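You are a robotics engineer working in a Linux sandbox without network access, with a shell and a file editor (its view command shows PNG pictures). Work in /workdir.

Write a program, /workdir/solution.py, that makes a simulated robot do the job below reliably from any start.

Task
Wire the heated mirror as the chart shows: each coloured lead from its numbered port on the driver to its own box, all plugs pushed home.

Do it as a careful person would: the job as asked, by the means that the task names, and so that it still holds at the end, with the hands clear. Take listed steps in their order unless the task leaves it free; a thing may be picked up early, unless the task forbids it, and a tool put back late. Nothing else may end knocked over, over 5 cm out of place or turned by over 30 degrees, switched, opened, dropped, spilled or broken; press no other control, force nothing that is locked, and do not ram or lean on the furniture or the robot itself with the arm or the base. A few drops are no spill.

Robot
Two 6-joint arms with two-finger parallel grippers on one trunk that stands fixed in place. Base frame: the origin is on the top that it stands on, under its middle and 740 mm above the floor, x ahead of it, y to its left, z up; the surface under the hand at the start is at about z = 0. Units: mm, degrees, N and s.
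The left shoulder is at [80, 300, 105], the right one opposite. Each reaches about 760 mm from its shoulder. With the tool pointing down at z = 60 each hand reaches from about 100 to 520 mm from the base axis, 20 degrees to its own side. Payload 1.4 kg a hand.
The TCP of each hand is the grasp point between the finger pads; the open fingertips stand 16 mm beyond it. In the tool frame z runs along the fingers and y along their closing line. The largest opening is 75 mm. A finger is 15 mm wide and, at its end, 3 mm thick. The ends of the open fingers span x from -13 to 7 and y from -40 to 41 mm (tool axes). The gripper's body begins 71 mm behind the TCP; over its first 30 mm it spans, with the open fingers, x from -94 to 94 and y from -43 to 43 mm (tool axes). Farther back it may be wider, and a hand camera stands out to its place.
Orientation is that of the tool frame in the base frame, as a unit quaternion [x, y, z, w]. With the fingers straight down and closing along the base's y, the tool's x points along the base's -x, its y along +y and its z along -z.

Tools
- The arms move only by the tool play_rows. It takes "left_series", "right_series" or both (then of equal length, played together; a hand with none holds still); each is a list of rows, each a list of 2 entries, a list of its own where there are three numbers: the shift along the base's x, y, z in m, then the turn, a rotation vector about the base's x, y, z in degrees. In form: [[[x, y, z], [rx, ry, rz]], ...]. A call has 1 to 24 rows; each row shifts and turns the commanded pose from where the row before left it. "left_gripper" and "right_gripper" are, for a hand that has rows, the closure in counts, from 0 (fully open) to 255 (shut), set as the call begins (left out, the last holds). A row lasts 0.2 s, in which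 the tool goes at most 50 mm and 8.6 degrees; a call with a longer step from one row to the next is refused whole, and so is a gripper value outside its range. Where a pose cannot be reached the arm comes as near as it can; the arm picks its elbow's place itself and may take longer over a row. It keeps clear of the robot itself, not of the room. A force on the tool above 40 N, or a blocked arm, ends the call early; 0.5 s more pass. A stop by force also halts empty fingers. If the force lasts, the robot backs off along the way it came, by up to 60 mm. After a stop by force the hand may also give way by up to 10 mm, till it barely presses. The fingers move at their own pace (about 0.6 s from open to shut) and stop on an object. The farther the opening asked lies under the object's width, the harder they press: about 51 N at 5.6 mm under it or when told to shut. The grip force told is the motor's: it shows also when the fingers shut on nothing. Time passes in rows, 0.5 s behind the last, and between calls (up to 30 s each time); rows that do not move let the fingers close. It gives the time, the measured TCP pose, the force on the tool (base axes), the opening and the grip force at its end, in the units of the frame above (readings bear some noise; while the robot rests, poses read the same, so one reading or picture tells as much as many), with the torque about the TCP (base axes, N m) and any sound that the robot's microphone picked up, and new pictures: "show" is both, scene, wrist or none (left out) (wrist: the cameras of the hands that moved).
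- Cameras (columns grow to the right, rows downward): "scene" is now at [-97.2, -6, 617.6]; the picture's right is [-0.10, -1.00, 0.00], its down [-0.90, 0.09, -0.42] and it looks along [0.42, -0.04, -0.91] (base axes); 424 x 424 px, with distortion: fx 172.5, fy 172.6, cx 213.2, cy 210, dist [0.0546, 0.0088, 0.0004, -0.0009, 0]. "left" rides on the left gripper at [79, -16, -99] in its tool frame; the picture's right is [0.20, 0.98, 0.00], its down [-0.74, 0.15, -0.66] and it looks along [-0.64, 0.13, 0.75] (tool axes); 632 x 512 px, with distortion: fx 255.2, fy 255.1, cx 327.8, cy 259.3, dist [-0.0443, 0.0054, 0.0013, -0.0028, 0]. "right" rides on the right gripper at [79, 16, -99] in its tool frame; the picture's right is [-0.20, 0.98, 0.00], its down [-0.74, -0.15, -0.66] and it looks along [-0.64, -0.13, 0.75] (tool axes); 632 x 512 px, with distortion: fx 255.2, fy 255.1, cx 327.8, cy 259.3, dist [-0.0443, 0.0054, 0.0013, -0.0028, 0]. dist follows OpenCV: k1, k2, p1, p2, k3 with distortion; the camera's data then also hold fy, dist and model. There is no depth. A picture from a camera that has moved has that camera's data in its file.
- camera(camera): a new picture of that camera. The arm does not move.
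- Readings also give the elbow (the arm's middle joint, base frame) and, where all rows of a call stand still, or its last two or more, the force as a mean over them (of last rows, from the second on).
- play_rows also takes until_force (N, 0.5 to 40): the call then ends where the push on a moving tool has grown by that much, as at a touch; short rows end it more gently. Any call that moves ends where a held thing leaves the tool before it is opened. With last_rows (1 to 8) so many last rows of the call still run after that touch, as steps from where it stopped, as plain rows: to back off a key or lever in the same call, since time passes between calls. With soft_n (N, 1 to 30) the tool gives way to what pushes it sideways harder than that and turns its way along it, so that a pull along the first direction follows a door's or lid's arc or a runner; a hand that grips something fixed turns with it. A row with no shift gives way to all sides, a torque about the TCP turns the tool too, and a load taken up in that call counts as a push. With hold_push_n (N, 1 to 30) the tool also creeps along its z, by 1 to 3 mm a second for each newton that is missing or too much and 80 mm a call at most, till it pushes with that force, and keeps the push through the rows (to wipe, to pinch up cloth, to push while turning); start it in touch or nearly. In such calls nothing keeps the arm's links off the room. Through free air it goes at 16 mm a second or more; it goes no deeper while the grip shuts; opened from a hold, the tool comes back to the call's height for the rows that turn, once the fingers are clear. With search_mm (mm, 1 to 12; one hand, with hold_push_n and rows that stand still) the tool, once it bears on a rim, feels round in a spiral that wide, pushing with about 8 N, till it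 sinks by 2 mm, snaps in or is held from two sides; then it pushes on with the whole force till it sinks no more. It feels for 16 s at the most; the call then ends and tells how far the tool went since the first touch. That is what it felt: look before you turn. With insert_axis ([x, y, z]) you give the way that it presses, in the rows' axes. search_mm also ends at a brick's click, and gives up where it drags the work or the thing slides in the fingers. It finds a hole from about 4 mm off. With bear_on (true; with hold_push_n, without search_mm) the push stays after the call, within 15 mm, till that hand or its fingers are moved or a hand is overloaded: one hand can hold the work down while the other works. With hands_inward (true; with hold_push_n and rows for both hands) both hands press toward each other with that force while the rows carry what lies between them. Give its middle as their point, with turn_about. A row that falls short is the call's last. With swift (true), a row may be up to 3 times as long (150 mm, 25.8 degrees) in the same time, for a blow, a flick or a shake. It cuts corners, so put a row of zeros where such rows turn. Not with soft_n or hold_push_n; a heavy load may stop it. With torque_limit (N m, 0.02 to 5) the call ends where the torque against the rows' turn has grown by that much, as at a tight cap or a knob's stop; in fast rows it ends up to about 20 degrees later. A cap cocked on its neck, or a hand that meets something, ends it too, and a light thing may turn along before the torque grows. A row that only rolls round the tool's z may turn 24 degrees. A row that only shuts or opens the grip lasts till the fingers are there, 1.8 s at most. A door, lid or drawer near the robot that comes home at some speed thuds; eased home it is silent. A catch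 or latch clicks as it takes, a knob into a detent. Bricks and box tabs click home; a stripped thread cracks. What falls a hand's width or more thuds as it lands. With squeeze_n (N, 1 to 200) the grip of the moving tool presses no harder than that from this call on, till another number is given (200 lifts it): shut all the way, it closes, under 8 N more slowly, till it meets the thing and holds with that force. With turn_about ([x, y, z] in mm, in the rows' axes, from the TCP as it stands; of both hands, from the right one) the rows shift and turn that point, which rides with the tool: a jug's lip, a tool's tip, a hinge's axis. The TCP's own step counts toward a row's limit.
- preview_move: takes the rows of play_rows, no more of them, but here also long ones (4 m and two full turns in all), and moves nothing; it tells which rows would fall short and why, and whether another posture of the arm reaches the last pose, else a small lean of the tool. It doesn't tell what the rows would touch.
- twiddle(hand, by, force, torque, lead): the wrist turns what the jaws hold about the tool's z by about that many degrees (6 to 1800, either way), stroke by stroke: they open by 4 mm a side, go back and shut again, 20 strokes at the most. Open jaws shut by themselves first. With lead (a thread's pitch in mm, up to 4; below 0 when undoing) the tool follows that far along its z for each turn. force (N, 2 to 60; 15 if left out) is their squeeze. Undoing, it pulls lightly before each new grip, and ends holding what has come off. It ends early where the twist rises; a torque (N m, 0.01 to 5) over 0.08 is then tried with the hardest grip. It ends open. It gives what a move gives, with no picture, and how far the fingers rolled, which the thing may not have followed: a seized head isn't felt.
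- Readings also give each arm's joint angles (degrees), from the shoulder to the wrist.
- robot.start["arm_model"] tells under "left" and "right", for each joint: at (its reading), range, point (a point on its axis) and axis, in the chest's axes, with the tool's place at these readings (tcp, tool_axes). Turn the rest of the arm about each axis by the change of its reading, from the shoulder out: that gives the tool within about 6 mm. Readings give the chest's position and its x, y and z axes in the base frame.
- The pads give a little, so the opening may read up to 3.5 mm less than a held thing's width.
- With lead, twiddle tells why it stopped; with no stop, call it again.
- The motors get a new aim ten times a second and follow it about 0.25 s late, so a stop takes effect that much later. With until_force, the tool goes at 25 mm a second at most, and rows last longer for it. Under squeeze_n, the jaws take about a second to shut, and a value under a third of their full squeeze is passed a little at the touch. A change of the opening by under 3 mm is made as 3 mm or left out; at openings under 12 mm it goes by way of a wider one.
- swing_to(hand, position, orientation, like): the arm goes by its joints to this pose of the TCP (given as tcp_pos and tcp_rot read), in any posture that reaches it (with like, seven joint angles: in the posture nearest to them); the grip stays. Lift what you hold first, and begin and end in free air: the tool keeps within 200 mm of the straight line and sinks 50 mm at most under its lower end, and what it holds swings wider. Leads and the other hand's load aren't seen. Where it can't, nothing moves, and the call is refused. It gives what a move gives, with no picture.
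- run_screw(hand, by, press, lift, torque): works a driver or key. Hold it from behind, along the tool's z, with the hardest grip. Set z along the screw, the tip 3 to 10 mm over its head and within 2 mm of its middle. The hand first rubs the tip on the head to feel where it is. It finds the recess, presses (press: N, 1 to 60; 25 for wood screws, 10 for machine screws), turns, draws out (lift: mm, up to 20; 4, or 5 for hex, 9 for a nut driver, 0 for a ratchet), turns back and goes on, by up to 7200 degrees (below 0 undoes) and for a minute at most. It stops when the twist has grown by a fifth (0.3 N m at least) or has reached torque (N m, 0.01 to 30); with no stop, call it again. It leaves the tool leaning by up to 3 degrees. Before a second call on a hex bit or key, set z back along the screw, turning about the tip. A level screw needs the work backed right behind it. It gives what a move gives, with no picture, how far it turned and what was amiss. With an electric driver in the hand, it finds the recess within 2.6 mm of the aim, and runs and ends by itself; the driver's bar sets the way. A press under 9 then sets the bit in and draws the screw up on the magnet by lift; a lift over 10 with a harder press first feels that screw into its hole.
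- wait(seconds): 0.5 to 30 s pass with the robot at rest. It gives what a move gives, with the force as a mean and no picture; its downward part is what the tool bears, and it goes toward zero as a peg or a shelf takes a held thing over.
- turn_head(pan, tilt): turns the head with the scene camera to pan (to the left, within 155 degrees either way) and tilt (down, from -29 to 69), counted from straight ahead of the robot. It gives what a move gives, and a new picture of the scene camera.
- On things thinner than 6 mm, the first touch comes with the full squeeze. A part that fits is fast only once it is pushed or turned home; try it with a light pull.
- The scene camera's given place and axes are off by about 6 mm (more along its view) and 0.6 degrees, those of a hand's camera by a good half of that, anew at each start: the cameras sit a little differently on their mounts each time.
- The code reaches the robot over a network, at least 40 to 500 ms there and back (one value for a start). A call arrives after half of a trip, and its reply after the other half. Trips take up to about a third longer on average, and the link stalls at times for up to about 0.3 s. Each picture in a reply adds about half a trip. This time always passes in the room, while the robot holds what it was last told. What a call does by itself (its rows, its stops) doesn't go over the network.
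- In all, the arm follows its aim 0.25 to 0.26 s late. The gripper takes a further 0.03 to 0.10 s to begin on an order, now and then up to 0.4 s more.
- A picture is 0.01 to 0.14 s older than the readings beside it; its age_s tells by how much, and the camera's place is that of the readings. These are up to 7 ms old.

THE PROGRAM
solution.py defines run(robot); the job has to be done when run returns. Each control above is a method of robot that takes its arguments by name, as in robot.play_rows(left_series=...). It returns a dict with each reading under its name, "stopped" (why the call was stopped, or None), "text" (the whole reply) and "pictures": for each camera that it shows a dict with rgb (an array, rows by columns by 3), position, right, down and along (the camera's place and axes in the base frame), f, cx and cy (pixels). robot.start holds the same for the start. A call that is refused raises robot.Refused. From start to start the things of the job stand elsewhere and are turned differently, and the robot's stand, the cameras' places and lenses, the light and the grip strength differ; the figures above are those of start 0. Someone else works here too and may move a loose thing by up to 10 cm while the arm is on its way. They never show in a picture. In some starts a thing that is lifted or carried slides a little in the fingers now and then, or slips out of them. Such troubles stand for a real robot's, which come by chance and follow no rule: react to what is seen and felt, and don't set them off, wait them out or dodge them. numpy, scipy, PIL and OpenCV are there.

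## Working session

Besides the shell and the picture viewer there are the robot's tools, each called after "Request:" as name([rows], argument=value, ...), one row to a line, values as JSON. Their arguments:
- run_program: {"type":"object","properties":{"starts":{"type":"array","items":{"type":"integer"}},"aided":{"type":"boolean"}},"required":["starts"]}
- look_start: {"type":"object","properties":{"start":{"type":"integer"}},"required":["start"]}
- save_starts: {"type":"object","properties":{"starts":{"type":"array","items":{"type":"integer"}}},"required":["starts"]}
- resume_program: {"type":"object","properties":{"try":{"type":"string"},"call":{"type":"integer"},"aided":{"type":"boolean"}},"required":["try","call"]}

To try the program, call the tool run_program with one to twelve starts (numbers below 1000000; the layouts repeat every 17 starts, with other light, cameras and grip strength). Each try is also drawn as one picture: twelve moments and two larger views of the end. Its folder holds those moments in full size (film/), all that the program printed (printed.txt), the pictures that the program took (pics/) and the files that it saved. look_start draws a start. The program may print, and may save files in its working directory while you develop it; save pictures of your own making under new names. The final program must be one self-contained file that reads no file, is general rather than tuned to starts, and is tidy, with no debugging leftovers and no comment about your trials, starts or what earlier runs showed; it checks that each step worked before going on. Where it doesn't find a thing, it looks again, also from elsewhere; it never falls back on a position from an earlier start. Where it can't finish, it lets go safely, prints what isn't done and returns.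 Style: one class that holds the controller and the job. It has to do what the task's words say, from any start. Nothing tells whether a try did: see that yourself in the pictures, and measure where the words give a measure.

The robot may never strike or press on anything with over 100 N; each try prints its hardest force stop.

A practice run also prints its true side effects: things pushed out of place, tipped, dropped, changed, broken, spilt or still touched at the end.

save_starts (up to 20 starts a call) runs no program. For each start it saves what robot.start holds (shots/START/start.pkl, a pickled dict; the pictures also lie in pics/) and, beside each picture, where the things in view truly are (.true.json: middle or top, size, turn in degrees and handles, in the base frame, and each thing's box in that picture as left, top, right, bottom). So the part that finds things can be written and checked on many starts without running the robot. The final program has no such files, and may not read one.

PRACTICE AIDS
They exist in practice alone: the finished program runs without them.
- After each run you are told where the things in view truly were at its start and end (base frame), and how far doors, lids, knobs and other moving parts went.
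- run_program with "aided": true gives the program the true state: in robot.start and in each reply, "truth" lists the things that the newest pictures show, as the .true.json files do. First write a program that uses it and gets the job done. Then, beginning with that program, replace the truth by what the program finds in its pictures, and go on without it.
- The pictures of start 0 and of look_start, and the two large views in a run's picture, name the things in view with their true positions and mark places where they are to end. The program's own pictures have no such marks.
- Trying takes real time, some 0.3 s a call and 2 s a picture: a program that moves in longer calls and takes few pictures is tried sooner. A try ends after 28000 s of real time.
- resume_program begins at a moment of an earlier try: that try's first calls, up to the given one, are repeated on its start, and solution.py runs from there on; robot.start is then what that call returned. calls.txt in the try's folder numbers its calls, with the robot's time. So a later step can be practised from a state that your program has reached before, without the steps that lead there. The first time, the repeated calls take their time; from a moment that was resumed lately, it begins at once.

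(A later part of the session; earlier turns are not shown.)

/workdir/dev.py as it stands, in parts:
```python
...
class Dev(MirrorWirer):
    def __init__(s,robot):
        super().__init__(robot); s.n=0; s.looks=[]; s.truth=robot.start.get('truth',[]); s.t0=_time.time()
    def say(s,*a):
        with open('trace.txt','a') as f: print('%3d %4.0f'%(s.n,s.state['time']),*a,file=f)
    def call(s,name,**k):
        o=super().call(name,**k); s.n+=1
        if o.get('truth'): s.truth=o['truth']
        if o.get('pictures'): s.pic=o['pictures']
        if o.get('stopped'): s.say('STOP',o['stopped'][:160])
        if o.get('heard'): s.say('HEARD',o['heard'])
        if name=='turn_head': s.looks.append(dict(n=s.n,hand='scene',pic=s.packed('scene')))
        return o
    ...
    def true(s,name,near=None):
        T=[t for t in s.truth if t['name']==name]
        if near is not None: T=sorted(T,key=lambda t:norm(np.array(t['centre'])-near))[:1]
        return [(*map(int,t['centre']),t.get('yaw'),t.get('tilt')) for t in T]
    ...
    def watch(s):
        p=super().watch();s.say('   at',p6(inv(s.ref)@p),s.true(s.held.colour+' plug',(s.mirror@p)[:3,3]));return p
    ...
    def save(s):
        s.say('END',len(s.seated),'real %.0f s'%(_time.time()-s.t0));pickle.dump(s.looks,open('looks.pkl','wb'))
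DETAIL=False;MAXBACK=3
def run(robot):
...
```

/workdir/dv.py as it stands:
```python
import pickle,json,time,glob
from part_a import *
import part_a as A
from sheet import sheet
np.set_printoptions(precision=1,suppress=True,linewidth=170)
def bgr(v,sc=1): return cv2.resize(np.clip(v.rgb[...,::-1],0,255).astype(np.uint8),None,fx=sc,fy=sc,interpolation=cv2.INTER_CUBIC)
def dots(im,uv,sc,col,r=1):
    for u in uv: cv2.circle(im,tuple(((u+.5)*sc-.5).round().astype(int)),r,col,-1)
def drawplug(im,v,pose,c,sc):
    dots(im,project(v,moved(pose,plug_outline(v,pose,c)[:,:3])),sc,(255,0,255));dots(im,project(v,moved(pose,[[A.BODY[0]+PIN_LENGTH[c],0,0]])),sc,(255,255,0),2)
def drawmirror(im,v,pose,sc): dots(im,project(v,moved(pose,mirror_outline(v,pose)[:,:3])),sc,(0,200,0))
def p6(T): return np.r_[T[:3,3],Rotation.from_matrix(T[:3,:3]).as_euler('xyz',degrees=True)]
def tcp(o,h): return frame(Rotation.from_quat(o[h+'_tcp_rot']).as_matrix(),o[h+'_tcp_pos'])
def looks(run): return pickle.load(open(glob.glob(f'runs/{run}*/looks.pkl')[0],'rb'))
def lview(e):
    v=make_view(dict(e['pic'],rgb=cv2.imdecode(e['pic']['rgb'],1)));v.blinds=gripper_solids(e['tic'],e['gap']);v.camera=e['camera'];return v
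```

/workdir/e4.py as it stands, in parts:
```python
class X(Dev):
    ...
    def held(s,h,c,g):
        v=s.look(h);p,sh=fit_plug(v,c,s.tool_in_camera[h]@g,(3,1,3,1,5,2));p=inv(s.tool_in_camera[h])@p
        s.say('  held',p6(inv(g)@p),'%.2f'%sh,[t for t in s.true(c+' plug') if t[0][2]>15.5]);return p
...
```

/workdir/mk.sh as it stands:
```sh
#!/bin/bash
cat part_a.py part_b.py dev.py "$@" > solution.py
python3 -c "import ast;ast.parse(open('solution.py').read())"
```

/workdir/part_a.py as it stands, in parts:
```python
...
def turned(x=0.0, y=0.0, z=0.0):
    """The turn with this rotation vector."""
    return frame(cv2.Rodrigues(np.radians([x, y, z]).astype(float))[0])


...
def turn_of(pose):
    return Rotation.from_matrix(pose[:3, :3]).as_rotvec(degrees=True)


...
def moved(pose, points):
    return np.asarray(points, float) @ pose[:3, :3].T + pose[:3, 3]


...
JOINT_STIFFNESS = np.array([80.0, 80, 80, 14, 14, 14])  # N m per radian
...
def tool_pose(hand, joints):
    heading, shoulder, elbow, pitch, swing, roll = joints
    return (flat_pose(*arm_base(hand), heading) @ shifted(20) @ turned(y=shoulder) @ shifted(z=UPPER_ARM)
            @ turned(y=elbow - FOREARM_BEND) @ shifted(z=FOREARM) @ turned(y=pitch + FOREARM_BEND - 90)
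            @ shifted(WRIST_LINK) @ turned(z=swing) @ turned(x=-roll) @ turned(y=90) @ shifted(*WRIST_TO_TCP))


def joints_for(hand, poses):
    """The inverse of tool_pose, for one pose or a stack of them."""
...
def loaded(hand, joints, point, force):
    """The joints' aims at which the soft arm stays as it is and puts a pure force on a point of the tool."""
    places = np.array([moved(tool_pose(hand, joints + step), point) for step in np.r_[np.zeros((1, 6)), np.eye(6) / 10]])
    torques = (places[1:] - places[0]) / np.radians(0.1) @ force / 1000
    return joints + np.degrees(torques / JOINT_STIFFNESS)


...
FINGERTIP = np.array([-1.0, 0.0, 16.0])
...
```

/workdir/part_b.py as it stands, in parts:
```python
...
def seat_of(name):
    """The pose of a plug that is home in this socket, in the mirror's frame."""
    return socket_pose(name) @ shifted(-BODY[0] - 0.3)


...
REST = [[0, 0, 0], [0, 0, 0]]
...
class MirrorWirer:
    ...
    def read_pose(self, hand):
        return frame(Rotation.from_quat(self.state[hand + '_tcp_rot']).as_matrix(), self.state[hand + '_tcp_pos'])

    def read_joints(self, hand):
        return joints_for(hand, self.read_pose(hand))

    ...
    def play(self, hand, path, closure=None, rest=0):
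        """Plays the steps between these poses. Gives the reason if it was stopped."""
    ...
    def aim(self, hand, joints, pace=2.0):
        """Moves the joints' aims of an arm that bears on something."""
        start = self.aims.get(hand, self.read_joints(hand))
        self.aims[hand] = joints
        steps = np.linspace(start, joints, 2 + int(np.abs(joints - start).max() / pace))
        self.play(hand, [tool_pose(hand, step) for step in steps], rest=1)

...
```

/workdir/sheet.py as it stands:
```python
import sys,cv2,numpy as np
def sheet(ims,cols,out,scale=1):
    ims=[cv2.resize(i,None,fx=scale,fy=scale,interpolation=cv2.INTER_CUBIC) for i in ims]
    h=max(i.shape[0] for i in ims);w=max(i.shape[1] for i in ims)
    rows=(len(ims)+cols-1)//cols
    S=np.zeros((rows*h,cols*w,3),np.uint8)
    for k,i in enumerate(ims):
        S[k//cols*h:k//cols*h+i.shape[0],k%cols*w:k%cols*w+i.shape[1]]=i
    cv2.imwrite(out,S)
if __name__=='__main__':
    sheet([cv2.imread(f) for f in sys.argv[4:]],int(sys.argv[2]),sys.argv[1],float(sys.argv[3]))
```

```bash
cd /workdir && sed -n 100,112p runs/012_start5/calls.txt | cut -c1-400; cat > t20.py <<'E'
from dv import *
exec(open('part_b.py').read())
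L=looks('012_start5');e=[e for e in L if e['n']==102][0]
o=e['state'];h='right';T=tcp(o,h);q=joints_for(h,T);hp=e['held']['pose']
print(q,o['right_joint angles'],p6(T))
for F in(8,12,16,20,24,28):
    a=loaded(h,q,moved(hp,(20,0,0)),F*(T@hp)[:3,0]);D=tool_pose(h,a)
    print(F,a-q,'%.0f mm %.1f deg'%(norm(D[:3,3]-T[:3,3]),norm(turn_of(D@inv(T)))),D[:3,3]-T[:3,3])
E
python3 t20.py; ls e*.py; cat runs/009_start13/trace.txt | tail -22 | cut -c1-220
```

```text
100 182.2 s camera
101 183.4 s play_rows
102 183.5 s camera
103 185.1 s play_rows
104 186.3 s play_rows
105 188.0 s play_rows
106 189.7 s play_rows
107 191.4 s play_rows
108 193.6 s play_rows
109 195.4 s play_rows
110 196.9 s play_rows
111 198.2 s play_rows
112 203.8 s play_rows
[ 16.1  -4.7 130.7  23.8   7.6 -33.5] [16.1, -4.7, 0.0, 130.8, 23.8, 82.4, 33.4] [ 352.8 -167.2   50.2  156.5   20.8  160.4]
8 [-1.1 -0.4 -1.7 -6.8 -3.3  0. ] 47 mm 9.8 deg [40.2 -5.2 22.8]
12 [ -1.7  -0.6  -2.6 -10.2  -4.9   0. ] 70 mm 14.7 deg [59.2 -8.7 36.4]
16 [ -2.2  -0.8  -3.5 -13.6  -6.6   0. ] 94 mm 19.6 deg [ 77.3 -12.8  51.5]
20 [ -2.8  -1.   -4.3 -17.   -8.2   0. ] 118 mm 24.5 deg [ 94.4 -17.5  68. ]
24 [ -3.3  -1.2  -5.2 -20.4  -9.8   0. ] 141 mm 29.5 deg [110.3 -22.7  85.7]
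28 [ -3.9  -1.4  -6.  -23.8 -11.5   0. ] 165 mm 34.4 deg [124.9 -28.6 104.5]
e1.py
e2.py
e3.py
e4.py
 63   103   AT [-5.4  0.1  0.6 -0.7  0.3 -0.1]
 64   106 PUSH 21 cmd [  2.5  -0.7  -4.1 -18.4   8.1   0. ] q [ 1.3  1.2 -0.6 -4.7  0.4 -0.2] [-12.12, 0.35, -5.5] [-0.11, 0.68, -0.12] None []
 65   106   look l 167/205  corr [-1.3 -0.1  1.4 -0.2 -0.1 -0.3] F [-8.9, -0.7, -9.0] gap 12.0
 65   106   held [-1.9 -0.2  1.8 -0.5  0.4  0.2] 0.89 [([358.0, 127.0, 33.0], 88.0, 93)]
 65   106   AT [-4.1 -0.4  0.4 -1.3 -3.   2.8]
 66   108 PUSH 24 cmd [  2.9  -0.8  -4.7 -21.    9.2   0. ] q [ 1.9  1.7 -0.6 -8.2  1.4 -0.3] [-8.28, -1.18, -9.21] [0.06, 0.47, -0.14] None []
 67   108   look l 165/205  corr [ 0.3 -0.1  0.2 -0.   0.2  0. ] F [-7.5, -1.9, -8.0] gap 12.0
 67   108   held [-1.7 -0.1  0.9 -0.6  4.2  0.9] 0.94 [([373.0, 126.0, 33.0], 89.0, 92)]
 67   108   AT [-3.5 -0.5  1.8 -1.9 -5.8  4.9]
 68   112 PUSH 12 cmd [  1.4  -0.4  -2.4 -10.5   4.6   0. ] q [ 1.7  1.6 -0.4 -8.   1.6 -0.4] [1.05, -1.13, -6.79] [-0.08, 0.34, -0.15] None []
 69   112   look l 166/205  corr [-1.2 -0.7 -0.2  0.1 -0.4 -0.1] F [1.1, -1.7, -6.8] gap 12.0
 69   112   held [-2.2 -0.1  1.2 -0.4  3.8  0.7] 0.86 [([373.0, 126.0, 33.0], 89.0, 92)]
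 69   112   AT [-3.5 -0.5  1.8 -1.6 -6.   4.9]
 70   116 PUSH 0 cmd [0. 0. 0. 0. 0. 0.] q [ 1.1  1.4 -0.  -7.5  1.8 -0.6] [10.25, -2.37, -5.26] [-0.04, 0.3, -0.29] None []
 71   116   look l 166/206  corr [-3.   0.2  0.1  0.2 -0.9 -0.6] F [15.0, -4.0, -5.4] gap 12.0
 71   116   held [-1.2 -0.1  0.6 -0.3  4.   0.4] 0.86 [([372.0, 126.0, 33.0], 89.0, 92)]
 71   116   AT [-3.6 -0.5  1.9 -1.4 -6.4  4.8]
 73   118   look l 226/259  corr [ 2.1  0.7 -1.3 -0.2  0.4  0.3] F [2.7, -0.4, -0.7] gap 28.1
 73   118   held [-0.4 -1.6 -2.5 -0.1  1.3 -3.8] 0.30 [([372.0, 126.0, 33.0], 87.0, 92)]
 73   118   AT [-29.2   5.5  -2.5   0.4  -1.2   3.9]
 75   119   look l 297/352  corr [ 0.7 -0.5 -1.2  0.   0.1  0.1] F [0.7, 0.5, -2.3] gap 28.1
 75   119 [([208.0, 454.0, 15.0], -145.0, 90), ([372.0, 126.0, 33.0], 87.0, 92)] [([305.0, 71.0, 27.0], -96.0, 0)]
```

```bash
cd /workdir && ls runs/008_start13 runs/008_start0; grep -n "hold_push" -B8 -A8 runs/008_start13/solution.py | tail -50 | cut -c1-240; tail -32 runs/008_start13/trace.txt | cut -c1-260
```

```text
runs/008_start0:
calls.txt
film
film.png
looks.pkl
pics
printed.txt
solution.py

runs/008_start13:
calls.txt
film
film.png
looks.pkl
pics
printed.txt
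solution.py
809-        g0=inv(G)@shifted(*(G@g0)[:3,3]*[1,0,1])
810-        def aim(d): return s.mirror@socket_pose('1')@shifted(-BODY[0]-d)@inv(g0)
811-        def where(): s.held(h,c,g0);s.say('  AT',p6(inv(s.mirror@socket_pose('1'))@s.tool(h)@g0@shifted(BODY[0])))
812-        s.travel(h,shifted(z=25)@aim(28),pace=20.);where()
813-        for d in(20,14,13):s.go(h,aim(d),pace=10.);where()
814-        axis=(s.read_pose(h)@inv(s.tool(h))@s.mirror@socket_pose('1'))[:3,0].tolist()
815-        s.say('axis',axis)
816-        for f in(6,12,20,28):
817:            a=s.read_pose(h);s.play(h,[REST]*10,hold_push_n=f,insert_axis=axis)
818-            s.say('PUSH',f,[l for l in s.state['text'].split('\n') if not l.startswith(('right','chest','head','left_elb','left_tcp','left_finger','left_grip','left joints'))]);where()
819-        s.work_fingers(h,OPEN);where();s.go(h,s.tool(h)@shifted(z=-50));s.look(h);s.say(s.true(c+' plug'),s.true('heated mirror'))
820-def run(robot):
821-    s=X(robot)
822-    try:s.job()
823-    finally:s.save()tail: cannot open 'runs/008_start13/trace.txt' for reading: No such file or directory
```

```bash
cd /workdir && grep -A0 "PUSH\| AT " runs/008_start13/printed.txt | tail -9 | cut -c1-900; tail -14 runs/008_start13/calls.txt; grep -n "" runs/012_start5/calls.txt | sed -n 86,94p
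```

```text
 51    89   AT [-6.5  0.3  1.5  0.1  7.4 -1.8]
 52    92 PUSH 20 ['time: 92.3', 'left_force: [-17.7, 0.6, 10.5]', 'left_mean force: [-19.06, 1.79, 7.68]', 'left_moment: [0.02, -0.44, 0.02]', 'left_joint angles: [27.2, 16.4, 0.0, 102.0, 56.7, 87.9, 25.9]']
--
 53    92   AT [-6.3  0.3  2.7 -0.3 15.1 -2.8]
 54    96 PUSH 28 ['time: 95.5', 'left_force: [-22.2, -1.0, 14.0]', 'left_mean force: [-24.44, 1.18, 9.53]', 'left_moment: [0.0, -0.3, -0.01]', 'left_joint angles: [25.0, 26.7, 0.0, 88.7, 69.9, 83.7, 23.0]']
--
 55    96   AT [-6.2  0.4  3.9 -0.5 26.5 -3.6]
--
 57    98   AT [ 2.1 -4.3  4.7 -1.2 21.2 -0.5]
46 82.5 s play_rows
47 82.7 s camera
48 85.7 s play_rows
49 86.0 s camera
50 89.0 s play_rows
51 89.2 s camera
52 92.3 s play_rows
53 92.5 s camera
54 95.5 s play_rows
55 95.7 s camera
56 97.6 s play_rows
57 97.8 s camera
58 99.2 s play_rows
59 99.5 s camera
86:86 157.9 s camera
87:87 163.6 s play_rows
88:88 163.8 s camera
89:89 165.3 s play_rows
90:90 171.0 s play_rows
91:91 173.7 s play_rows
92:92 175.1 s play_rows
93:93 177.4 s play_rows
94:94 177.6 s camera
```

```bash
cd /workdir && sed -i 's/if name==.turn_head.: s.looks/s.snaps[s.n]=pickle.dumps({k:v for k,v in vars(s).items() if k in KEEP}) if name=="camera" else None\n        &/' dev.py && sed -i "s/s.n=0; s.looks=\[\];/s.n=0; s.looks=[]; s.snaps={};/; s/^DETAIL=False/KEEP=('estimate','covariance','residual','tool_in_camera','aims','held','wiring','loose','seated')\nDETAIL=False/" dev.py && sed -i "s/pickle.dump(s.looks,open('looks.pkl','wb'))/pickle.dump(s.looks,open('looks.pkl','wb'));pickle.dump(s.snaps,open('snaps.pkl','wb'))/" dev.py && cat > e5.py <<'E'

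def run(robot):
    s=Dev(robot)
    e=[e for e in pickle.load(open('/workdir/runs/012_start5/looks.pkl','rb')) if e['n']==102][0]
    h='right';s.estimate[12:]=p6(e['mirror'])[[0,1,5]];s.tool_in_camera[h]=e['tic'];s.residual[h]=inv(s.read_pose(h))@e['camera']@e['tic']
    s.held=SimpleNamespace(**e['held']);s.ref=seat_of('1')@turned(x=20)
    s.watch()
    q=s.read_joints(h);start=s.read_pose(h)@s.held.pose;pt=moved(s.held.pose,(20,0,0));ax=start[:3,0];R=start[:3,:3]
    last=q
    def rep(tag):
        o=s.state;s.say(tag,'F',R.T@o[h+'_force'],'M',R.T@np.array(o[h+'_moment'])*10,'plug',p6(inv(start)@s.read_pose(h)@s.held.pose),'LF',o['left_force'],o['stopped'],[l for l in o['text'].split('\n') if not l.startswith(('right','chest','head','left_','time'))])
    for F in(4,8,12,16,20,24,28):
        a=loaded(h,q,pt,F*ax);P=[tool_pose(h,x) for x in np.linspace(last,a,5)];last=a
        rows=[[((b[:3,3]-a[:3,3])/1000).tolist(),turn_of(b@inv(a)).tolist()] for a,b in zip(P,P[1:])]+[REST]*3
        s.call('play_rows',right_series=rows,hold_push_n=F,insert_axis=ax.tolist());rep('PUSH %d'%F)
        if s.state['stopped'] or 'snap' in s.state['text']:break
        s.call('wait',seconds=0.5);rep('   wait')
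    s.call('wait',seconds=0.5);rep('   wait')
    s.watch();s.say(s.true('heated mirror'))
    s.save()
E
./mk.sh e5.py
```

```text
(no output)
```

Request:
resume_program(try="012_start5", call=102, aided=true)

```text
start 5: the program ran to its end; ended at 194 s after 8 calls; force stops 0; side effects: lm mirror is still touched; lm yellow a is still touched; picture: runs/013_start5/film.png
truly, at the start (base frame, mm): yellow lead middle [360.0, -579.0, 11.0]; yellow plug middle [238.0, -578.0, 15.0], turned -81.0 degrees; yellow plug middle [244.0, -619.0, 15.0], turned -81.0 degrees; blue lead middle [396.0, 195.0, 11.0]; blue plug middle [282.0, 245.0, 15.0], turned -104.0 degrees; blue plug middle [272.0, 204.0, 15.0], turned -104.0 degrees; red lead middle [374.0, -662.0, 11.0]; red plug middle [251.0, -661.0, 15.0], turned -81.0 degrees; red plug middle [258.0, -702.0, 15.0], turned -81.0 degrees; green lead middle [376.0, 113.0, 11.0]; green plug middle [264.0, 163.0, 15.0], turned -104.0 degrees; green plug middle [254.0, 122.0, 15.0], turned -104.0 degrees; heated mirror middle [300.0, -220.0, 27.0], turned -101.0 degrees; lead board middle [357.0, 161.0, 4.0], turned -104.0 degrees; small red t-shirt middle [612.0, -190.0, 22.0], its own corners (two of the hem, then the upper outer ends) [[561.0, -213.0, 3.0], [616.0, -184.0, 2.0], [644.0, -252.0, 1.0], [568.0, -75.0, 2.0]], the middle of its top edge [657.0, -155.0, 2.0], 22% lying open; wiring chart middle [630.0, 162.0, 133.0], turned -90.0 degrees
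truly, at the end (base frame, mm): yellow lead middle [268.0, -163.0, 28.0]; yellow plug middle [374.0, -170.0, 35.0], turned -102.0 degrees; yellow plug middle [329.0, -53.0, 21.0], turned -59.0 degrees; blue lead middle [396.0, 195.0, 11.0]; blue plug middle [282.0, 245.0, 15.0], turned -104.0 degrees; blue plug middle [272.0, 204.0, 15.0], turned -104.0 degrees; red lead middle [374.0, -662.0, 11.0]; green lead middle [376.0, 113.0, 11.0]; green plug middle [264.0, 163.0, 15.0], turned -104.0 degrees; green plug middle [254.0, 122.0, 15.0], turned -104.0 degrees; heated mirror middle [300.0, -220.0, 27.0], turned -101.0 degrees; lead board middle [357.0, 161.0, 4.0], turned -104.0 degrees; small red t-shirt middle [612.0, -190.0, 22.0], its own corners (two of the hem, then the upper outer ends) [[561.0, -213.0, 3.0], [616.0, -184.0, 2.0], [644.0, -252.0, 1.0], [568.0, -75.0, 2.0]], the middle of its top edge [657.0, -155.0, 2.0], 22% lying open; wiring chart middle [630.0, 162.0, 133.0], turned -90.0 degrees
```

```bash
cd /workdir && cut -c1-330 runs/013_start5/trace.txt
```

```text
  1  184     look r 172 0.74  corr [-1.8  1.1  1.1  0.2 -0.1  0.4] F [-2.1, 0.6, -0.1] gap 12.0
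  1  184     held [ 0.1 -0.   0.7  0.  -2.5  1. ] 0.72
  1  184    at [-11.3   0.3   0.7  -0.   -0.1  -0. ] [(364, -168, 35, -101.0, 91)]
  2  186 PUSH 4 F [0.1 2.  0.7] M [-0.6  1.4 -0.6] plug [ 6.3 -1.3 -0.3 -0.3  0.6 -0. ] LF [-1.1, 0.3, 21.6] None []
  3  188    wait F [-4.3 -0.8  0.5] M [-0.3 -0.1 -0.1] plug [ 6.2 -1.4 -0.4 -0.2  0.7 -0. ] LF [-0.2, 0.4, 21.5] None []
  4  190 PUSH 8 F [-11.5  -1.    1. ] M [-0.1 -1.4 -0.2] plug [ 8.9 -1.4  0.2 -0.1  1.9 -0.5] LF [-0.6, 0.8, 21.0] None []
  5  191    wait F [-11.   -1.7   1.5] M [ 0.  -1.   0.3] plug [ 8.9 -1.4  0.2 -0.1  1.9 -0.5] LF [-0.9, 0.6, 20.8] None []
  6  193 HEARD snap
  6  193 PUSH 12 F [-14.3  -1.7   1.6] M [ 0.6 -1.   0. ] plug [14.6 -1.6  0.3 -0.5  3.3 -0.9] LF [-0.3, 0.2, 20.5] None ['heard: snap']
  7  194    wait F [-15.2  -1.3   1.4] M [ 0.  -0.1 -0.1] plug [14.6 -1.7  0.3 -0.5  3.3 -0.9] LF [-1.8, 1.1, 20.3] None []
  8  194     look r 162 0.76  corr [ 4.3  0.4 -1.2 -0.5  0.8 -0.3] F [-15.3, 1.4, 0.2] gap 12.0
  8  194     held [ 0.  -0.   0.8 -0.1 -0.2  0. ] 0.72
  8  194    at [-1.   0.5  1.4  0.   3.9 -0.8] [(374, -170, 35, -102.0, 86)]
  8  194 [(300, -220, 27, -101.0, 0)]
  8  194 END 0 real 22 s
```

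```bash
cd /workdir && python3 - <<'E'
s=open('e5.py').read()
s=s.replace(" or 'snap' in s.state['text']","")
s=s.replace("        s.call('wait',seconds=0.5);rep('   wait')\n","")
s=s.replace("    s.watch();s.say(s.true('heated mirror'))\n","""    s.watch();s.say(s.true('heated mirror'),list(s.state.keys()))
    def jac(h,q):
        T=tool_pose(h,q);P=[tool_pose(h,q+d) for d in np.eye(6)/10]
        return np.array([np.r_[(p[:3,3]-T[:3,3])/1000,np.radians(turn_of(p@inv(T)))] for p in P]).T/np.radians(.1)
    for hh in('right','left'):
      for i in range(3):
        q=s.read_joints(hh);W=np.r_[s.state[hh+'_force'],s.state[hh+'_moment']];d=-np.degrees(jac(hh,q).T@W/JOINT_STIFFNESS)
        s.say('lead',hh,d,W)
        s.play(hh,[tool_pose(hh,x) for x in np.linspace(q+d,q,2+int(np.abs(d).max()/3))],rest=2);rep('unwind')
    s.watch()
""")
open('e5.py','w').write(s)
E
./mk.sh e5.py
```

```text
(no output)
```

Request:
resume_program(try="012_start5", call=102, aided=true)

```text
start 5: the program ran to its end; ended at 206 s after 16 calls; force stops 0; side effects: lm mirror is still touched; lm yellow a is still touched; picture: runs/014_start5/film.png
truly, at the start (base frame, mm): yellow lead middle [360.0, -579.0, 11.0]; yellow plug middle [238.0, -578.0, 15.0], turned -81.0 degrees; yellow plug middle [244.0, -619.0, 15.0], turned -81.0 degrees; blue lead middle [396.0, 195.0, 11.0]; blue plug middle [282.0, 245.0, 15.0], turned -104.0 degrees; blue plug middle [272.0, 204.0, 15.0], turned -104.0 degrees; red lead middle [374.0, -662.0, 11.0]; red plug middle [251.0, -661.0, 15.0], turned -81.0 degrees; red plug middle [258.0, -702.0, 15.0], turned -81.0 degrees; green lead middle [376.0, 113.0, 11.0]; green plug middle [264.0, 163.0, 15.0], turned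 -104.0 degrees; green plug middle [254.0, 122.0, 15.0], turned -104.0 degrees; heated mirror middle [300.0, -220.0, 27.0], turned -101.0 degrees; lead board middle [357.0, 161.0, 4.0], turned -104.0 degrees; small red t-shirt middle [612.0, -190.0, 22.0], its own corners (two of the hem, then the upper outer ends) [[561.0, -213.0, 3.0], [616.0, -184.0, 2.0], [644.0, -252.0, 1.0], [568.0, -75.0, 2.0]], the middle of its top edge [657.0, -155.0, 2.0], 22% lying open; wiring chart middle [630.0, 162.0, 133.0], turned -90.0 degrees
truly, at the end (base frame, mm): yellow lead middle [269.0, -164.0, 29.0]; yellow plug middle [374.0, -171.0, 36.0], turned -101.0 degrees; yellow plug middle [329.0, -53.0, 21.0], turned -57.0 degrees; blue lead middle [396.0, 195.0, 11.0]; blue plug middle [282.0, 245.0, 15.0], turned -104.0 degrees; blue plug middle [272.0, 204.0, 15.0], turned -104.0 degrees; red lead middle [374.0, -662.0, 11.0]; red plug middle [251.0, -661.0, 15.0], turned -81.0 degrees; green lead middle [376.0, 113.0, 11.0]; green plug middle [264.0, 163.0, 15.0], turned -104.0 degrees; green plug middle [254.0, 122.0, 15.0], turned -104.0 degrees; heated mirror middle [300.0, -220.0, 27.0], turned -101.0 degrees; lead board middle [357.0, 161.0, 4.0], turned -104.0 degrees; small red t-shirt middle [612.0, -190.0, 22.0], its own corners (two of the hem, then the upper outer ends) [[561.0, -213.0, 3.0], [616.0, -184.0, 2.0], [644.0, -252.0, 1.0], [568.0, -75.0, 2.0]], the middle of its top edge [657.0, -155.0, 2.0], 22% lying open; wiring chart middle [630.0, 162.0, 133.0], turned -90.0 degrees
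```

```bash
cd /workdir && cut -c1-430 runs/014_start5/trace.txt
```

```text
  1  184     look r 172 0.73  corr [-1.6  1.1  1.   0.2 -0.1  0.4] F [-1.2, -0.7, -0.6] gap 12.0
  1  184     held [ 0.1  0.2  0.8  0.4 -1.5 -0.4] 0.72
  1  184    at [-11.3   0.2   0.7  -0.   -0.2  -0. ] [(364, -168, 35, -101.0, 91)]
  2  186 PUSH 4 F [-7.1 -2.8  0.7] M [ 0.6 -1.5 -0.2] plug [ 6.6 -1.2 -0.6 -0.1  0.5  0.1] LF [-1.5, 0.5, 20.9] None []
  3  188 PUSH 8 F [-9.4 -1.3  1.2] M [-0.  -0.6 -0.1] plug [ 9.2 -1.5  0.3 -0.2  2.2 -0.4] LF [-0.6, 1.4, 21.3] None []
  4  190 HEARD snap
  4  190 PUSH 12 F [-11.   -0.4   2.2] M [-1.  -0.2  0.6] plug [14.9 -1.7  0.2 -0.6  3.1 -0.5] LF [-1.3, 0.3, 21.0] None ['heard: snap']
  5  192 PUSH 16 F [-20.5  -0.9   2.2] M [-0.2 -3.7  1.3] plug [16.3 -2.5  0.7 -0.6  4.4 -0.5] LF [-0.1, -0.1, 21.5] None []
  6  194 PUSH 20 F [-24.4  -2.4   4.8] M [-0.5 -3.1  2.1] plug [17.8 -2.9 -0.  -1.   6.2 -0.9] LF [-0.4, 1.5, 20.8] None []
  7  196 STOP stopped in row 7 (right hand): the arm was blocked; the commanded pose is now the measured one
  7  196 PUSH 24 F [-0.7  0.4 -2.1] M [-0.   0.6 -0. ] plug [11.4 -1.5 -1.7 -1.   9.7 -0.6] LF [-0.3, 0.9, 1.3] stopped in row 7 (right hand): the arm was blocked; the commanded pose is now the measured one ['stops so far: 1', 'stopped in row 7 (right hand): the arm was blocked; the commanded pose is now the measured one']
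  8  198    wait F [-0.4  1.6 -0.6] M [-0.4 -0.9  0.6] plug [11.9 -1.5 -1.6 -1.   9.5 -0.7] LF [0.0, 1.1, 1.7] None ['stops so far: 1']
  9  198     look r 162 0.77  corr [ 1.6 -0.2 -1.2 -0.2  0.2 -0.1] F [0.0, 1.8, 0.0] gap 12.0
  9  198     held [ 0.3 -0.1  1.1 -0.  -3.8 -0.3] 0.66
  9  198    at [-0.9  0.3  1.4 -0.7  9.6 -0.7] [(374, -171, 36, -101.0, 85)]
  9  198 [(300, -220, 27, -101.0, 0)] ['stopped', 'text', 'time', 'left_tcp_pos', 'left_tcp_rot', 'left_force', 'left_mean force', 'left_moment', 'left_finger_gap', 'left_gripper_force', 'left_joint angles', 'left_elbow', 'right_tcp_pos', 'right_tcp_rot', 'right_force', 'right_mean force', 'right_moment', 'right_finger_gap', 'right_gripper_force', 'right_joint angles', 'right_elbow', 'chest position', 'chest axes', 'head pan, 
  9  198 lead right [-0.4  0.1  0.2  0.7 -0.8  0. ] [ 0.   1.8  0.  -0.1 -0.1  0. ]
 10  199 unwind F [-1.4 -1.   0.8] M [ 0.4 -2.2  0.6] plug [11.4 -0.6 -1.7 -0.9  9.6 -0.6] LF [-0.6, 1.1, 1.9] None ['stops so far: 1']
 10  199 lead right [ 0.1  0.2 -0.2 -0.7  0.4 -0.4] [-1.6 -0.9  0.3 -0.  -0.2 -0. ]
 11  201 unwind F [-2.4 -0.1 -1.5] M [-0.2 -1.1 -0.5] plug [11.6 -1.6 -1.7 -0.9  9.6 -0.6] LF [0.0, 1.4, 1.6] None ['stops so far: 1']
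 11  201 lead right [-0.3 -0.4 -0.7 -1.8 -0.4  0.2] [-2.2  0.9 -1.5 -0.  -0.1 -0.1]
 12  202 unwind F [0.9 1.  0.4] M [ 0.  -0.6  0.2] plug [10.4 -0.  -2.3 -1.   9.8 -0.3] LF [0.5, 1.2, 1.8] None ['stops so far: 1']
 12  202 lead left [-0.3  0.6  0.4  1.  -0.  -0.4] [ 0.5  1.2  1.8 -0.2 -0.   0.1]
 13  203 unwind F [ 2.2 -0.1  0.7] M [ 0.2 -1.1  0.3] plug [10.4 -0.  -2.3 -1.   9.8 -0.3] LF [0.1, -0.3, 0.3] None ["left joints allow a turn about the tool's z of: [190.0, -40.0]", 'stops so far: 1']
 13  203 lead left [ 0.   0.   0.1  0.   0.1 -0.1] [ 0.1 -0.3  0.3  0.1  0.1  0. ]
 14  204 unwind F [1.  0.9 0.5] M [ 0.3 -0.5  0.5] plug [10.4 -0.  -2.3 -1.   9.8 -0.3] LF [-0.9, 0.1, 0.1] None ["left joints allow a turn about the tool's z of: [190.0, -40.0]", 'stops so far: 1']
 14  204 lead left [ 0.2  0.  -0.1 -0.5  0.8  0. ] [-0.9  0.1  0.1 -0.   0.1 -0. ]
 15  206 unwind F [1.4 0.5 1.3] M [ 0.1 -0.7  0.2] plug [10.4 -0.  -2.3 -1.   9.8 -0.3] LF [-0.2, 1.1, 0.1] None ["left joints allow a turn about the tool's z of: [190.0, -40.0]", 'stops so far: 1']
 16  206     look r 163 0.77  corr [-1.4 -1.  -0.2  0.1 -0.2  0.3] F [1.3, -0.3, 1.4] gap 12.0
 16  206     held [-0.4 -0.1  1.6 -0.1 -3.6 -0.5] 0.55
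 16  206    at [-0.9  0.3  1.3 -0.7  9.6 -0.6] [(374, -171, 36, -101.0, 85)]
 16  206 END 0 real 48 s
```

```bash
cd /workdir && python3 - <<'E'
s=open('e5.py').read()
a=s.index("    for F in(4");b=s.index("    s.call('wait',seconds=0.5);rep('   wait')\n    s.watch()")
s=s[:a]+"""    for F in(4,8,12,16,19,22,25,28,31):
        a=loaded(h,q,pt,1.25*F*ax);P=[tool_pose(h,x) for x in np.linspace(last,a,9)];last=a
        d=P[-1][:3,3]-P[0][:3,3];d/=norm(d)
        rows=[[[0,0,0],turn_of(b@inv(a)).tolist()] for a,b in zip(P,P[1:])]+[REST]*4
        s.call('play_rows',right_series=rows,hold_push_n=float(F*(d@ax)),insert_axis=d.tolist());rep('PUSH %d %s'%(F,R.T@d))
        if s.state['stopped']:break
"""+s[b:]
s=s.replace(",list(s.state.keys())","")
open('e5.py','w').write(s)
E
./mk.sh e5.py
```

```text
(no output)
```

Request:
resume_program(try="012_start5", call=102, aided=true)

```text
start 5: the program ran to its end; ended at 207 s after 14 calls; force stops 0; side effects: lm yellow a is still touched; picture: runs/015_start5/film.png
truly, at the start (base frame, mm): yellow lead middle [360.0, -579.0, 11.0]; yellow plug middle [238.0, -578.0, 15.0], turned -81.0 degrees; yellow plug middle [244.0, -619.0, 15.0], turned -81.0 degrees; blue lead middle [396.0, 195.0, 11.0]; blue plug middle [282.0, 245.0, 15.0], turned -104.0 degrees; blue plug middle [272.0, 204.0, 15.0], turned -104.0 degrees; red lead middle [374.0, -662.0, 11.0]; red plug middle [251.0, -661.0, 15.0], turned -81.0 degrees; red plug middle [258.0, -702.0, 15.0], turned -81.0 degrees; green lead middle [376.0, 113.0, 11.0]; green plug middle [264.0, 163.0, 15.0], turned -104.0 degrees; green plug middle [254.0, 122.0, 15.0], turned -104.0 degrees; heated mirror middle [300.0, -220.0, 27.0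], turned -101.0 degrees; lead board middle [357.0, 161.0, 4.0], turned -104.0 degrees; small red t-shirt middle [612.0, -190.0, 22.0], its own corners (two of the hem, then the upper outer ends) [[561.0, -213.0, 3.0], [616.0, -184.0, 2.0], [644.0, -252.0, 1.0], [568.0, -75.0, 2.0]], the middle of its top edge [657.0, -155.0, 2.0], 22% lying open; wiring chart middle [630.0, 162.0, 133.0], turned -90.0 degrees
truly, at the end (base frame, mm): yellow lead middle [265.0, -161.0, 28.0]; yellow plug middle [371.0, -170.0, 36.0], turned -102.0 degrees; yellow plug middle [329.0, -52.0, 21.0], turned -60.0 degrees; blue lead middle [396.0, 195.0, 11.0]; blue plug middle [282.0, 245.0, 15.0], turned -104.0 degrees; blue plug middle [272.0, 204.0, 15.0], turned -104.0 degrees; red lead middle [374.0, -662.0, 11.0]; green lead middle [376.0, 113.0, 11.0]; green plug middle [264.0, 163.0, 15.0], turned -104.0 degrees; green plug middle [254.0, 122.0, 15.0], turned -104.0 degrees; heated mirror middle [300.0, -220.0, 27.0], turned -101.0 degrees; lead board middle [357.0, 161.0, 4.0], turned -104.0 degrees; small red t-shirt middle [612.0, -190.0, 22.0], its own corners (two of the hem, then the upper outer ends) [[561.0, -213.0, 3.0], [616.0, -184.0, 2.0], [644.0, -252.0, 1.0], [568.0, -75.0, 2.0]], the middle of its top edge [657.0, -155.0, 2.0], 22% lying open; wiring chart middle [630.0, 162.0, 133.0], turned -90.0 degrees
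```

```bash
cd /workdir && cut -c1-230 runs/015_start5/trace.txt
```

```text
  1  184     look r 172 0.74  corr [-1.6  1.1  1.   0.2 -0.1  0.4] F [-1.2, -0.7, -0.6] gap 12.0
  1  184     held [ 0.   0.2  0.9  0.4 -1.6 -0.4] 0.71
  1  184    at [-11.3   0.2   0.7  -0.   -0.2  -0. ] [(364, -168, 35, -101.0, 91)]
  2  187 PUSH 4 [0.9 0.2 0.4] F [-5.4 -2.1 -2.6] M [ 0.3 -0.2 -0.5] plug [ 5.3 -0.8 -0.4 -0.5 -0.4 -0.1] LF [-1.5, 0.6, 21.0] None []
  3  190 PUSH 8 [0.9 0.2 0.5] F [-11.2  -3.1  -5. ] M [ 0.2  0.4 -0.3] plug [ 8.3 -1.1  0.4 -0.6  0.2 -0.4] LF [-0.6, 1.4, 21.3] None []
  4  193 PUSH 12 [0.8 0.2 0.5] F [-12.8  -1.4  -7.1] M [ 0.1  1.1 -0.1] plug [10.9 -1.   1.3 -0.8  1.3 -0.8] LF [0.5, 1.0, 21.3] None []
  5  197 STOP stopped in row 12 (right hand): the arm was blocked; the commanded pose is now the measured one
  5  197 PUSH 16 [0.8 0.2 0.6] F [-0.3  0.3 -1.6] M [-0.2  2.4 -0.4] plug [ 7.4 -0.1 -0.3 -0.8  4.1 -1.2] LF [-0.1, 0.6, 0.9] stopped in row 12 (right hand): the arm was blocked; the commanded pose is now the measured one ['stops 
  6  198    wait F [-2.  -0.2 -0.6] M [ 0.3 -0.2  0.4] plug [ 7.9 -0.4 -0.3 -0.9  4.1 -1.3] LF [-0.1, 0.0, 0.8] None ['stops so far: 1']
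  7  198     look r 163 0.75  corr [ 0.9 -0.  -0.7 -0.1  0.  -0.1] F [-1.9, 0.4, -0.7] gap 12.0
  7  198     held [-0.   0.   0.9 -0.2 -0.8  0.2] 0.74
  7  198    at [-4.6  0.6  1.6 -0.7  4.  -1.3] [(371, -170, 36, -102.0, 86)]
  7  198 [(300, -220, 27, -101.0, 0)]
  7  198 lead right [-0.3 -0.2 -0.5 -1.6 -0.7 -0.2] [-1.9  0.4 -0.7  0.  -0.   0. ]
  8  200 unwind F [-0.   0.8 -0.8] M [-0.6 -0.2  0.1] plug [ 7.   0.1 -0.6 -0.9  4.2 -1.1] LF [-1.0, 0.9, 0.9] None ['stops so far: 1']
  8  200 lead right [-0.2 -0.1 -0.   0.3 -0.2  0. ] [ 0.2  1.  -0.5 -0.1 -0.   0. ]
  9  201 unwind F [0.6 0.3 2.2] M [ 0.6 -0.7  0.7] plug [ 6.3  1.1 -1.  -0.8  4.3 -0.9] LF [-0.1, 1.1, 1.6] None ['stops so far: 1']
  9  201 lead right [ 0.2  0.6  0.6  1.2 -0.  -0.2] [ 0.4 -0.7  2.2  0.  -0.1  0. ]
 10  202 unwind F [-7.2 -3.  -3.8] M [-0.1 -1.3 -0.4] plug [ 7.6 -0.3  0.1 -0.9  4.2 -0.9] LF [-0.5, 0.4, 1.7] None ['stops so far: 1']
 10  202 lead left [ 0.1  0.6  0.4  1.   0.9 -0.4] [-0.5  0.4  1.7 -0.2  0.   0. ]
 11  204 unwind F [-1.7 -0.7 -3. ] M [ 0.4 -1.1  0.3] plug [ 7.6 -0.1  0.  -0.9  4.2 -0.9] LF [-0.5, 0.9, 0.3] None ["left joints allow a turn about the tool's z of: [190.0, -40.0]", 'stops so far: 1']
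 11  204 lead left [ 0.1  0.  -0.2 -0.8  0.2  0.3] [-0.5  0.9  0.3  0.   0.  -0.1]
 12  205 unwind F [-2.  -1.6 -2.2] M [ 0.5 -0.7  0.3] plug [ 7.6 -0.1  0.  -0.9  4.2 -0.9] LF [-1.2, 0.0, 1.6] None ["left joints allow a turn about the tool's z of: [190.0, -40.0]", 'stops so far: 1']
 12  205 lead left [ 0.3  0.4  0.3  0.3  1.1 -0.2] [-1.2  0.   1.6 -0.  -0.   0. ]
 13  206 unwind F [-1.4 -0.7 -1.3] M [ 0.1 -0.8 -0.3] plug [ 7.6 -0.1  0.  -0.9  4.2 -0.9] LF [1.0, -0.8, -1.2] None ["left joints allow a turn about the tool's z of: [190.0, -40.0]", 'stops so far: 1']
 14  206     look r 165 0.76  corr [-0.3 -0.3  0.3  0.   0.   0. ] F [-1.4, 0.1, -1.5] gap 12.0
 14  206     held [-0.4 -0.   1.1  0.2 -0.7 -0.4] 0.71
 14  206    at [-4.6  0.5  1.7 -0.8  4.1 -0.9] [(371, -170, 36, -102.0, 86)]
 14  206 END 0 real 44 s
```

```bash
cd /workdir && python3 - <<'E'
s=open('e5.py').read()
a=s.index("    for F in(4")
s=s[:a]+"""    def rows_of(P): return [[((b[:3,3]-a[:3,3])/1000).tolist(),turn_of(b@inv(a)).tolist()] for a,b in zip(P,P[1:])]
    def ramp(Fs): return rows_of([tool_pose(h,loaded(h,q,pt,F*ax)) for F in Fs])
    def rebrace():
        s.aims={};s.aim('left',loaded('left',s.read_joints('left'),FINGERTIP,np.array([0,0,-24.])))
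    def trial(tag,rows,**k):
        s.call('play_rows',right_series=rows,**k);rep(tag)
        if s.state['stopped']: rebrace();return True
    for F in(4,8,12):trial('seat',ramp(np.linspace(F-4,F,5))+[REST]*3,hold_push_n=F,insert_axis=ax.tolist())
    trial('V2 plain long',ramp(np.linspace(12,30,19))+[REST]*5)
    q=s.read_joints(h)
    trial('V5 plain updown',ramp(np.r_[np.linspace(0,28,11),28,28,28,np.linspace(28,0,11)]))
    q=s.read_joints(h)
    if not trial('V6 soft',ramp(np.linspace(0,28,20))+[REST]*5,soft_n=30): trial('back',ramp(np.linspace(28,0,12)))
    q=s.read_joints(h)
    if not trial('V3 hold',ramp(np.linspace(0,28,15))+[REST]*10,hold_push_n=26,insert_axis=ax.tolist()): trial('back',ramp(np.linspace(28,0,12)),hold_push_n=1,insert_axis=ax.tolist())
    q=s.read_joints(h)
    if not trial('V4 bear',ramp(np.linspace(0,28,15))+[REST]*10,hold_push_n=26,insert_axis=ax.tolist(),bear_on=True): trial('back',ramp(np.linspace(28,0,12)),hold_push_n=1,insert_axis=ax.tolist())
    s.watch();s.say(s.true('heated mirror'))
    s.save()
"""
open('e5.py','w').write(s)
E
./mk.sh e5.py
```

```text
(no output)
```

Request:
resume_program(try="012_start5", call=102, aided=true)

```text
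start 5: the program ran to its end; ended at 221 s after 14 calls; force stops 2, the hardest at 40 N; side effects: lm mirror is still touched; lm yellow a is still touched; picture: runs/016_start5/film.png
truly, at the start (base frame, mm): yellow lead middle [360.0, -579.0, 11.0]; yellow plug middle [238.0, -578.0, 15.0], turned -81.0 degrees; yellow plug middle [244.0, -619.0, 15.0], turned -81.0 degrees; blue lead middle [396.0, 195.0, 11.0]; blue plug middle [282.0, 245.0, 15.0], turned -104.0 degrees; blue plug middle [272.0, 204.0, 15.0], turned -104.0 degrees; red lead middle [374.0, -662.0, 11.0]; red plug middle [251.0, -661.0, 15.0], turned -81.0 degrees; red plug middle [258.0, -702.0, 15.0], turned -81.0 degrees; green lead middle [376.0, 113.0, 11.0]; green plug middle [264.0, 163.0, 15.0], turned -104.0 degrees; green plug middle [254.0, 122.0, 15.0], turned -104.0 degrees; heated mirror middle [300.0, -220.0, 27.0], turned -101.0 degrees; lead board middle [357.0, 161.0, 4.0], turned -104.0 degrees; small red t-shirt middle [612.0, -190.0, 22.0], its own corners (two of the hem, then the upper outer ends) [[561.0, -213.0, 3.0], [616.0, -184.0, 2.0], [644.0, -252.0, 1.0], [568.0, -75.0, 2.0]], the middle of its top edge [657.0, -155.0, 2.0], 22% lying open; wiring chart middle [630.0, 162.0, 133.0], turned -90.0 degrees
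truly, at the end (base frame, mm): yellow lead middle [271.0, -167.0, 33.0]; yellow plug middle [373.0, -170.0, 37.0], turned -104.0 degrees; yellow plug middle [331.0, -56.0, 21.0], turned -61.0 degrees; blue lead middle [396.0, 195.0, 11.0]; blue plug middle [282.0, 245.0, 15.0], turned -104.0 degrees; blue plug middle [272.0, 204.0, 15.0], turned -104.0 degrees; red lead middle [374.0, -662.0, 11.0]; red plug middle [251.0, -661.0, 15.0], turned -81.0 degrees; green lead middle [376.0, 113.0, 11.0]; green plug middle [264.0, 163.0, 15.0], turned -104.0 degrees; green plug middle [254.0, 122.0, 15.0], turned -104.0 degrees; heated mirror middle [300.0, -220.0, 27.0], turned -101.0 degrees; small red t-shirt middle [612.0, -190.0, 22.0], its own corners (two of the hem, then the upper outer ends) [[561.0, -213.0, 3.0], [616.0, -184.0, 2.0], [644.0, -252.0, 1.0], [568.0, -75.0, 2.0]], the middle of its top edge [657.0, -155.0, 2.0], 22% lying open; lead board middle [357.0, 161.0, 4.0], turned -104.0 degrees; wiring chart middle [630.0, 162.0, 133.0], turned -90.0 degrees
```

```bash
cd /workdir && cut -c1-200 runs/016_start5/trace.txt
```

```text
  1  184     look r 172 0.74  corr [-1.6  1.1  1.   0.2 -0.1  0.4] F [-1.2, -0.7, -0.6] gap 12.0
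  1  184     held [ 0.   0.2  0.9  0.4 -1.6 -0.4] 0.71
  1  184    at [-11.3   0.2   0.7  -0.   -0.2  -0. ] [(364, -168, 35, -101.0, 91)]
  2  186 seat F [-7.6 -2.6  1. ] M [ 0.3 -1.7 -0.2] plug [ 6.7 -1.2 -0.6 -0.3  0.6  0.1] LF [-1.5, 0.5, 20.9] None []
  3  188 seat F [-11.3  -1.8   2.5] M [ 0.1 -1.2 -0.2] plug [ 9.4 -1.6  0.2 -0.3  2.4 -0.3] LF [-0.6, 1.3, 21.2] None []
  4  190 HEARD snap
  4  190 seat F [-14.5  -1.7   2.9] M [ 0.  -2.3  1. ] plug [15.1 -1.8  0.1 -0.5  3.5 -0.5] LF [-1.3, 0.1, 21.0] None ['heard: snap']
  5  195 STOP stopped in row 20 (right hand): the arm was blocked; the commanded pose is now the measured one
  5  195 V2 plain long F [-0.6  0.3 -1.3] M [-1.3  1.3 -0.6] plug [10.6 -1.4 -0.2 -0.   5.1 -0.3] LF [-1.2, 1.0, 0.6] stopped in row 20 (right hand): the arm was blocked; the commanded pose is now the
  6  197     aim l F [-0.3, 5.2, 28.9] moved [ 8.4 19.3  7.3 -3.9  2.1 -0.5]
  7  203 V5 plain updown F [ 2.7  1.8 -0.4] M [-0.5  0.5  0.2] plug [11.4 -1.5 -0.1 -0.2  5.2 -0.2] LF [-0.8, 5.9, 29.9] None ['stops so far: 1']
  8  209 STOP stopped in row 24 (right hand): the arm was blocked; the commanded pose is now the measured one
  8  209 V6 soft F [-0.8  0.6 -2.3] M [ 0.1  1.4 -0.2] plug [10.8 -1.4 -0.3 -0.1  5.5 -0.1] LF [0.4, 2.1, -0.1] stopped in row 24 (right hand): the arm was blocked; the commanded pose is now the measu
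  9  211     aim l F [-0.6, 4.7, 29.7] moved [ 6.9 16.5  7.2 -3.7  1.6 -0.4]
 10  214 STOP stopped in row 11 (right hand): the force on the tool passed its limit at 40 N (the readings are from after the stop); the commanded pose is now the measured on
 10  214 V3 hold F [-2.7  0.5 -3.1] M [-3.2 -5.2  0.3] plug [10.4 -1.8 -1.4 -1.2 12.  -2.8] LF [-0.1, 1.1, 2.0] stopped in row 11 (right hand): the force on the tool passed its limit at 40 N (the read
 11  216     aim l F [-2.2, 7.8, 28.6] moved [ 7.2 18.6  7.2 -3.6  2.1 -0.9]
 12  219 STOP stopped in row 10 (right hand): the force on the tool passed its limit at 40 N (the readings are from after the stop); the commanded pose is now the measured on
 12  219 V4 bear F [-1.7  0.4  0.2] M [-2.5 -7.4  1.9] plug [ 8.8 -1.6 -1.2 -3.1 16.9 -6.2] LF [0.2, 2.0, 0.7] stopped in row 10 (right hand): the force on the tool passed its limit at 40 N (the readi
 13  221     aim l F [0.6, 3.7, 27.6] moved [ 5.8 18.2  7.3 -3.9  1.2 -0.9]
 14  221     look r 193 0.80  corr [ 1.8 -0.3 -1.4 -0.4  0.3 -0.3] F [-2.2, 2.1, 0.6] gap 12.3
 14  221     held [ 0.2  0.6  1.7  0.  -8.2  0.7] 0.49
 14  221    at [-3.1  1.1  3.1 -2.7 17.  -5.5] [(373, -170, 37, -104.0, 82)]
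 14  221 [(300, -220, 27, -101.0, 0)]
 14  221 END 0 real 81 s
```

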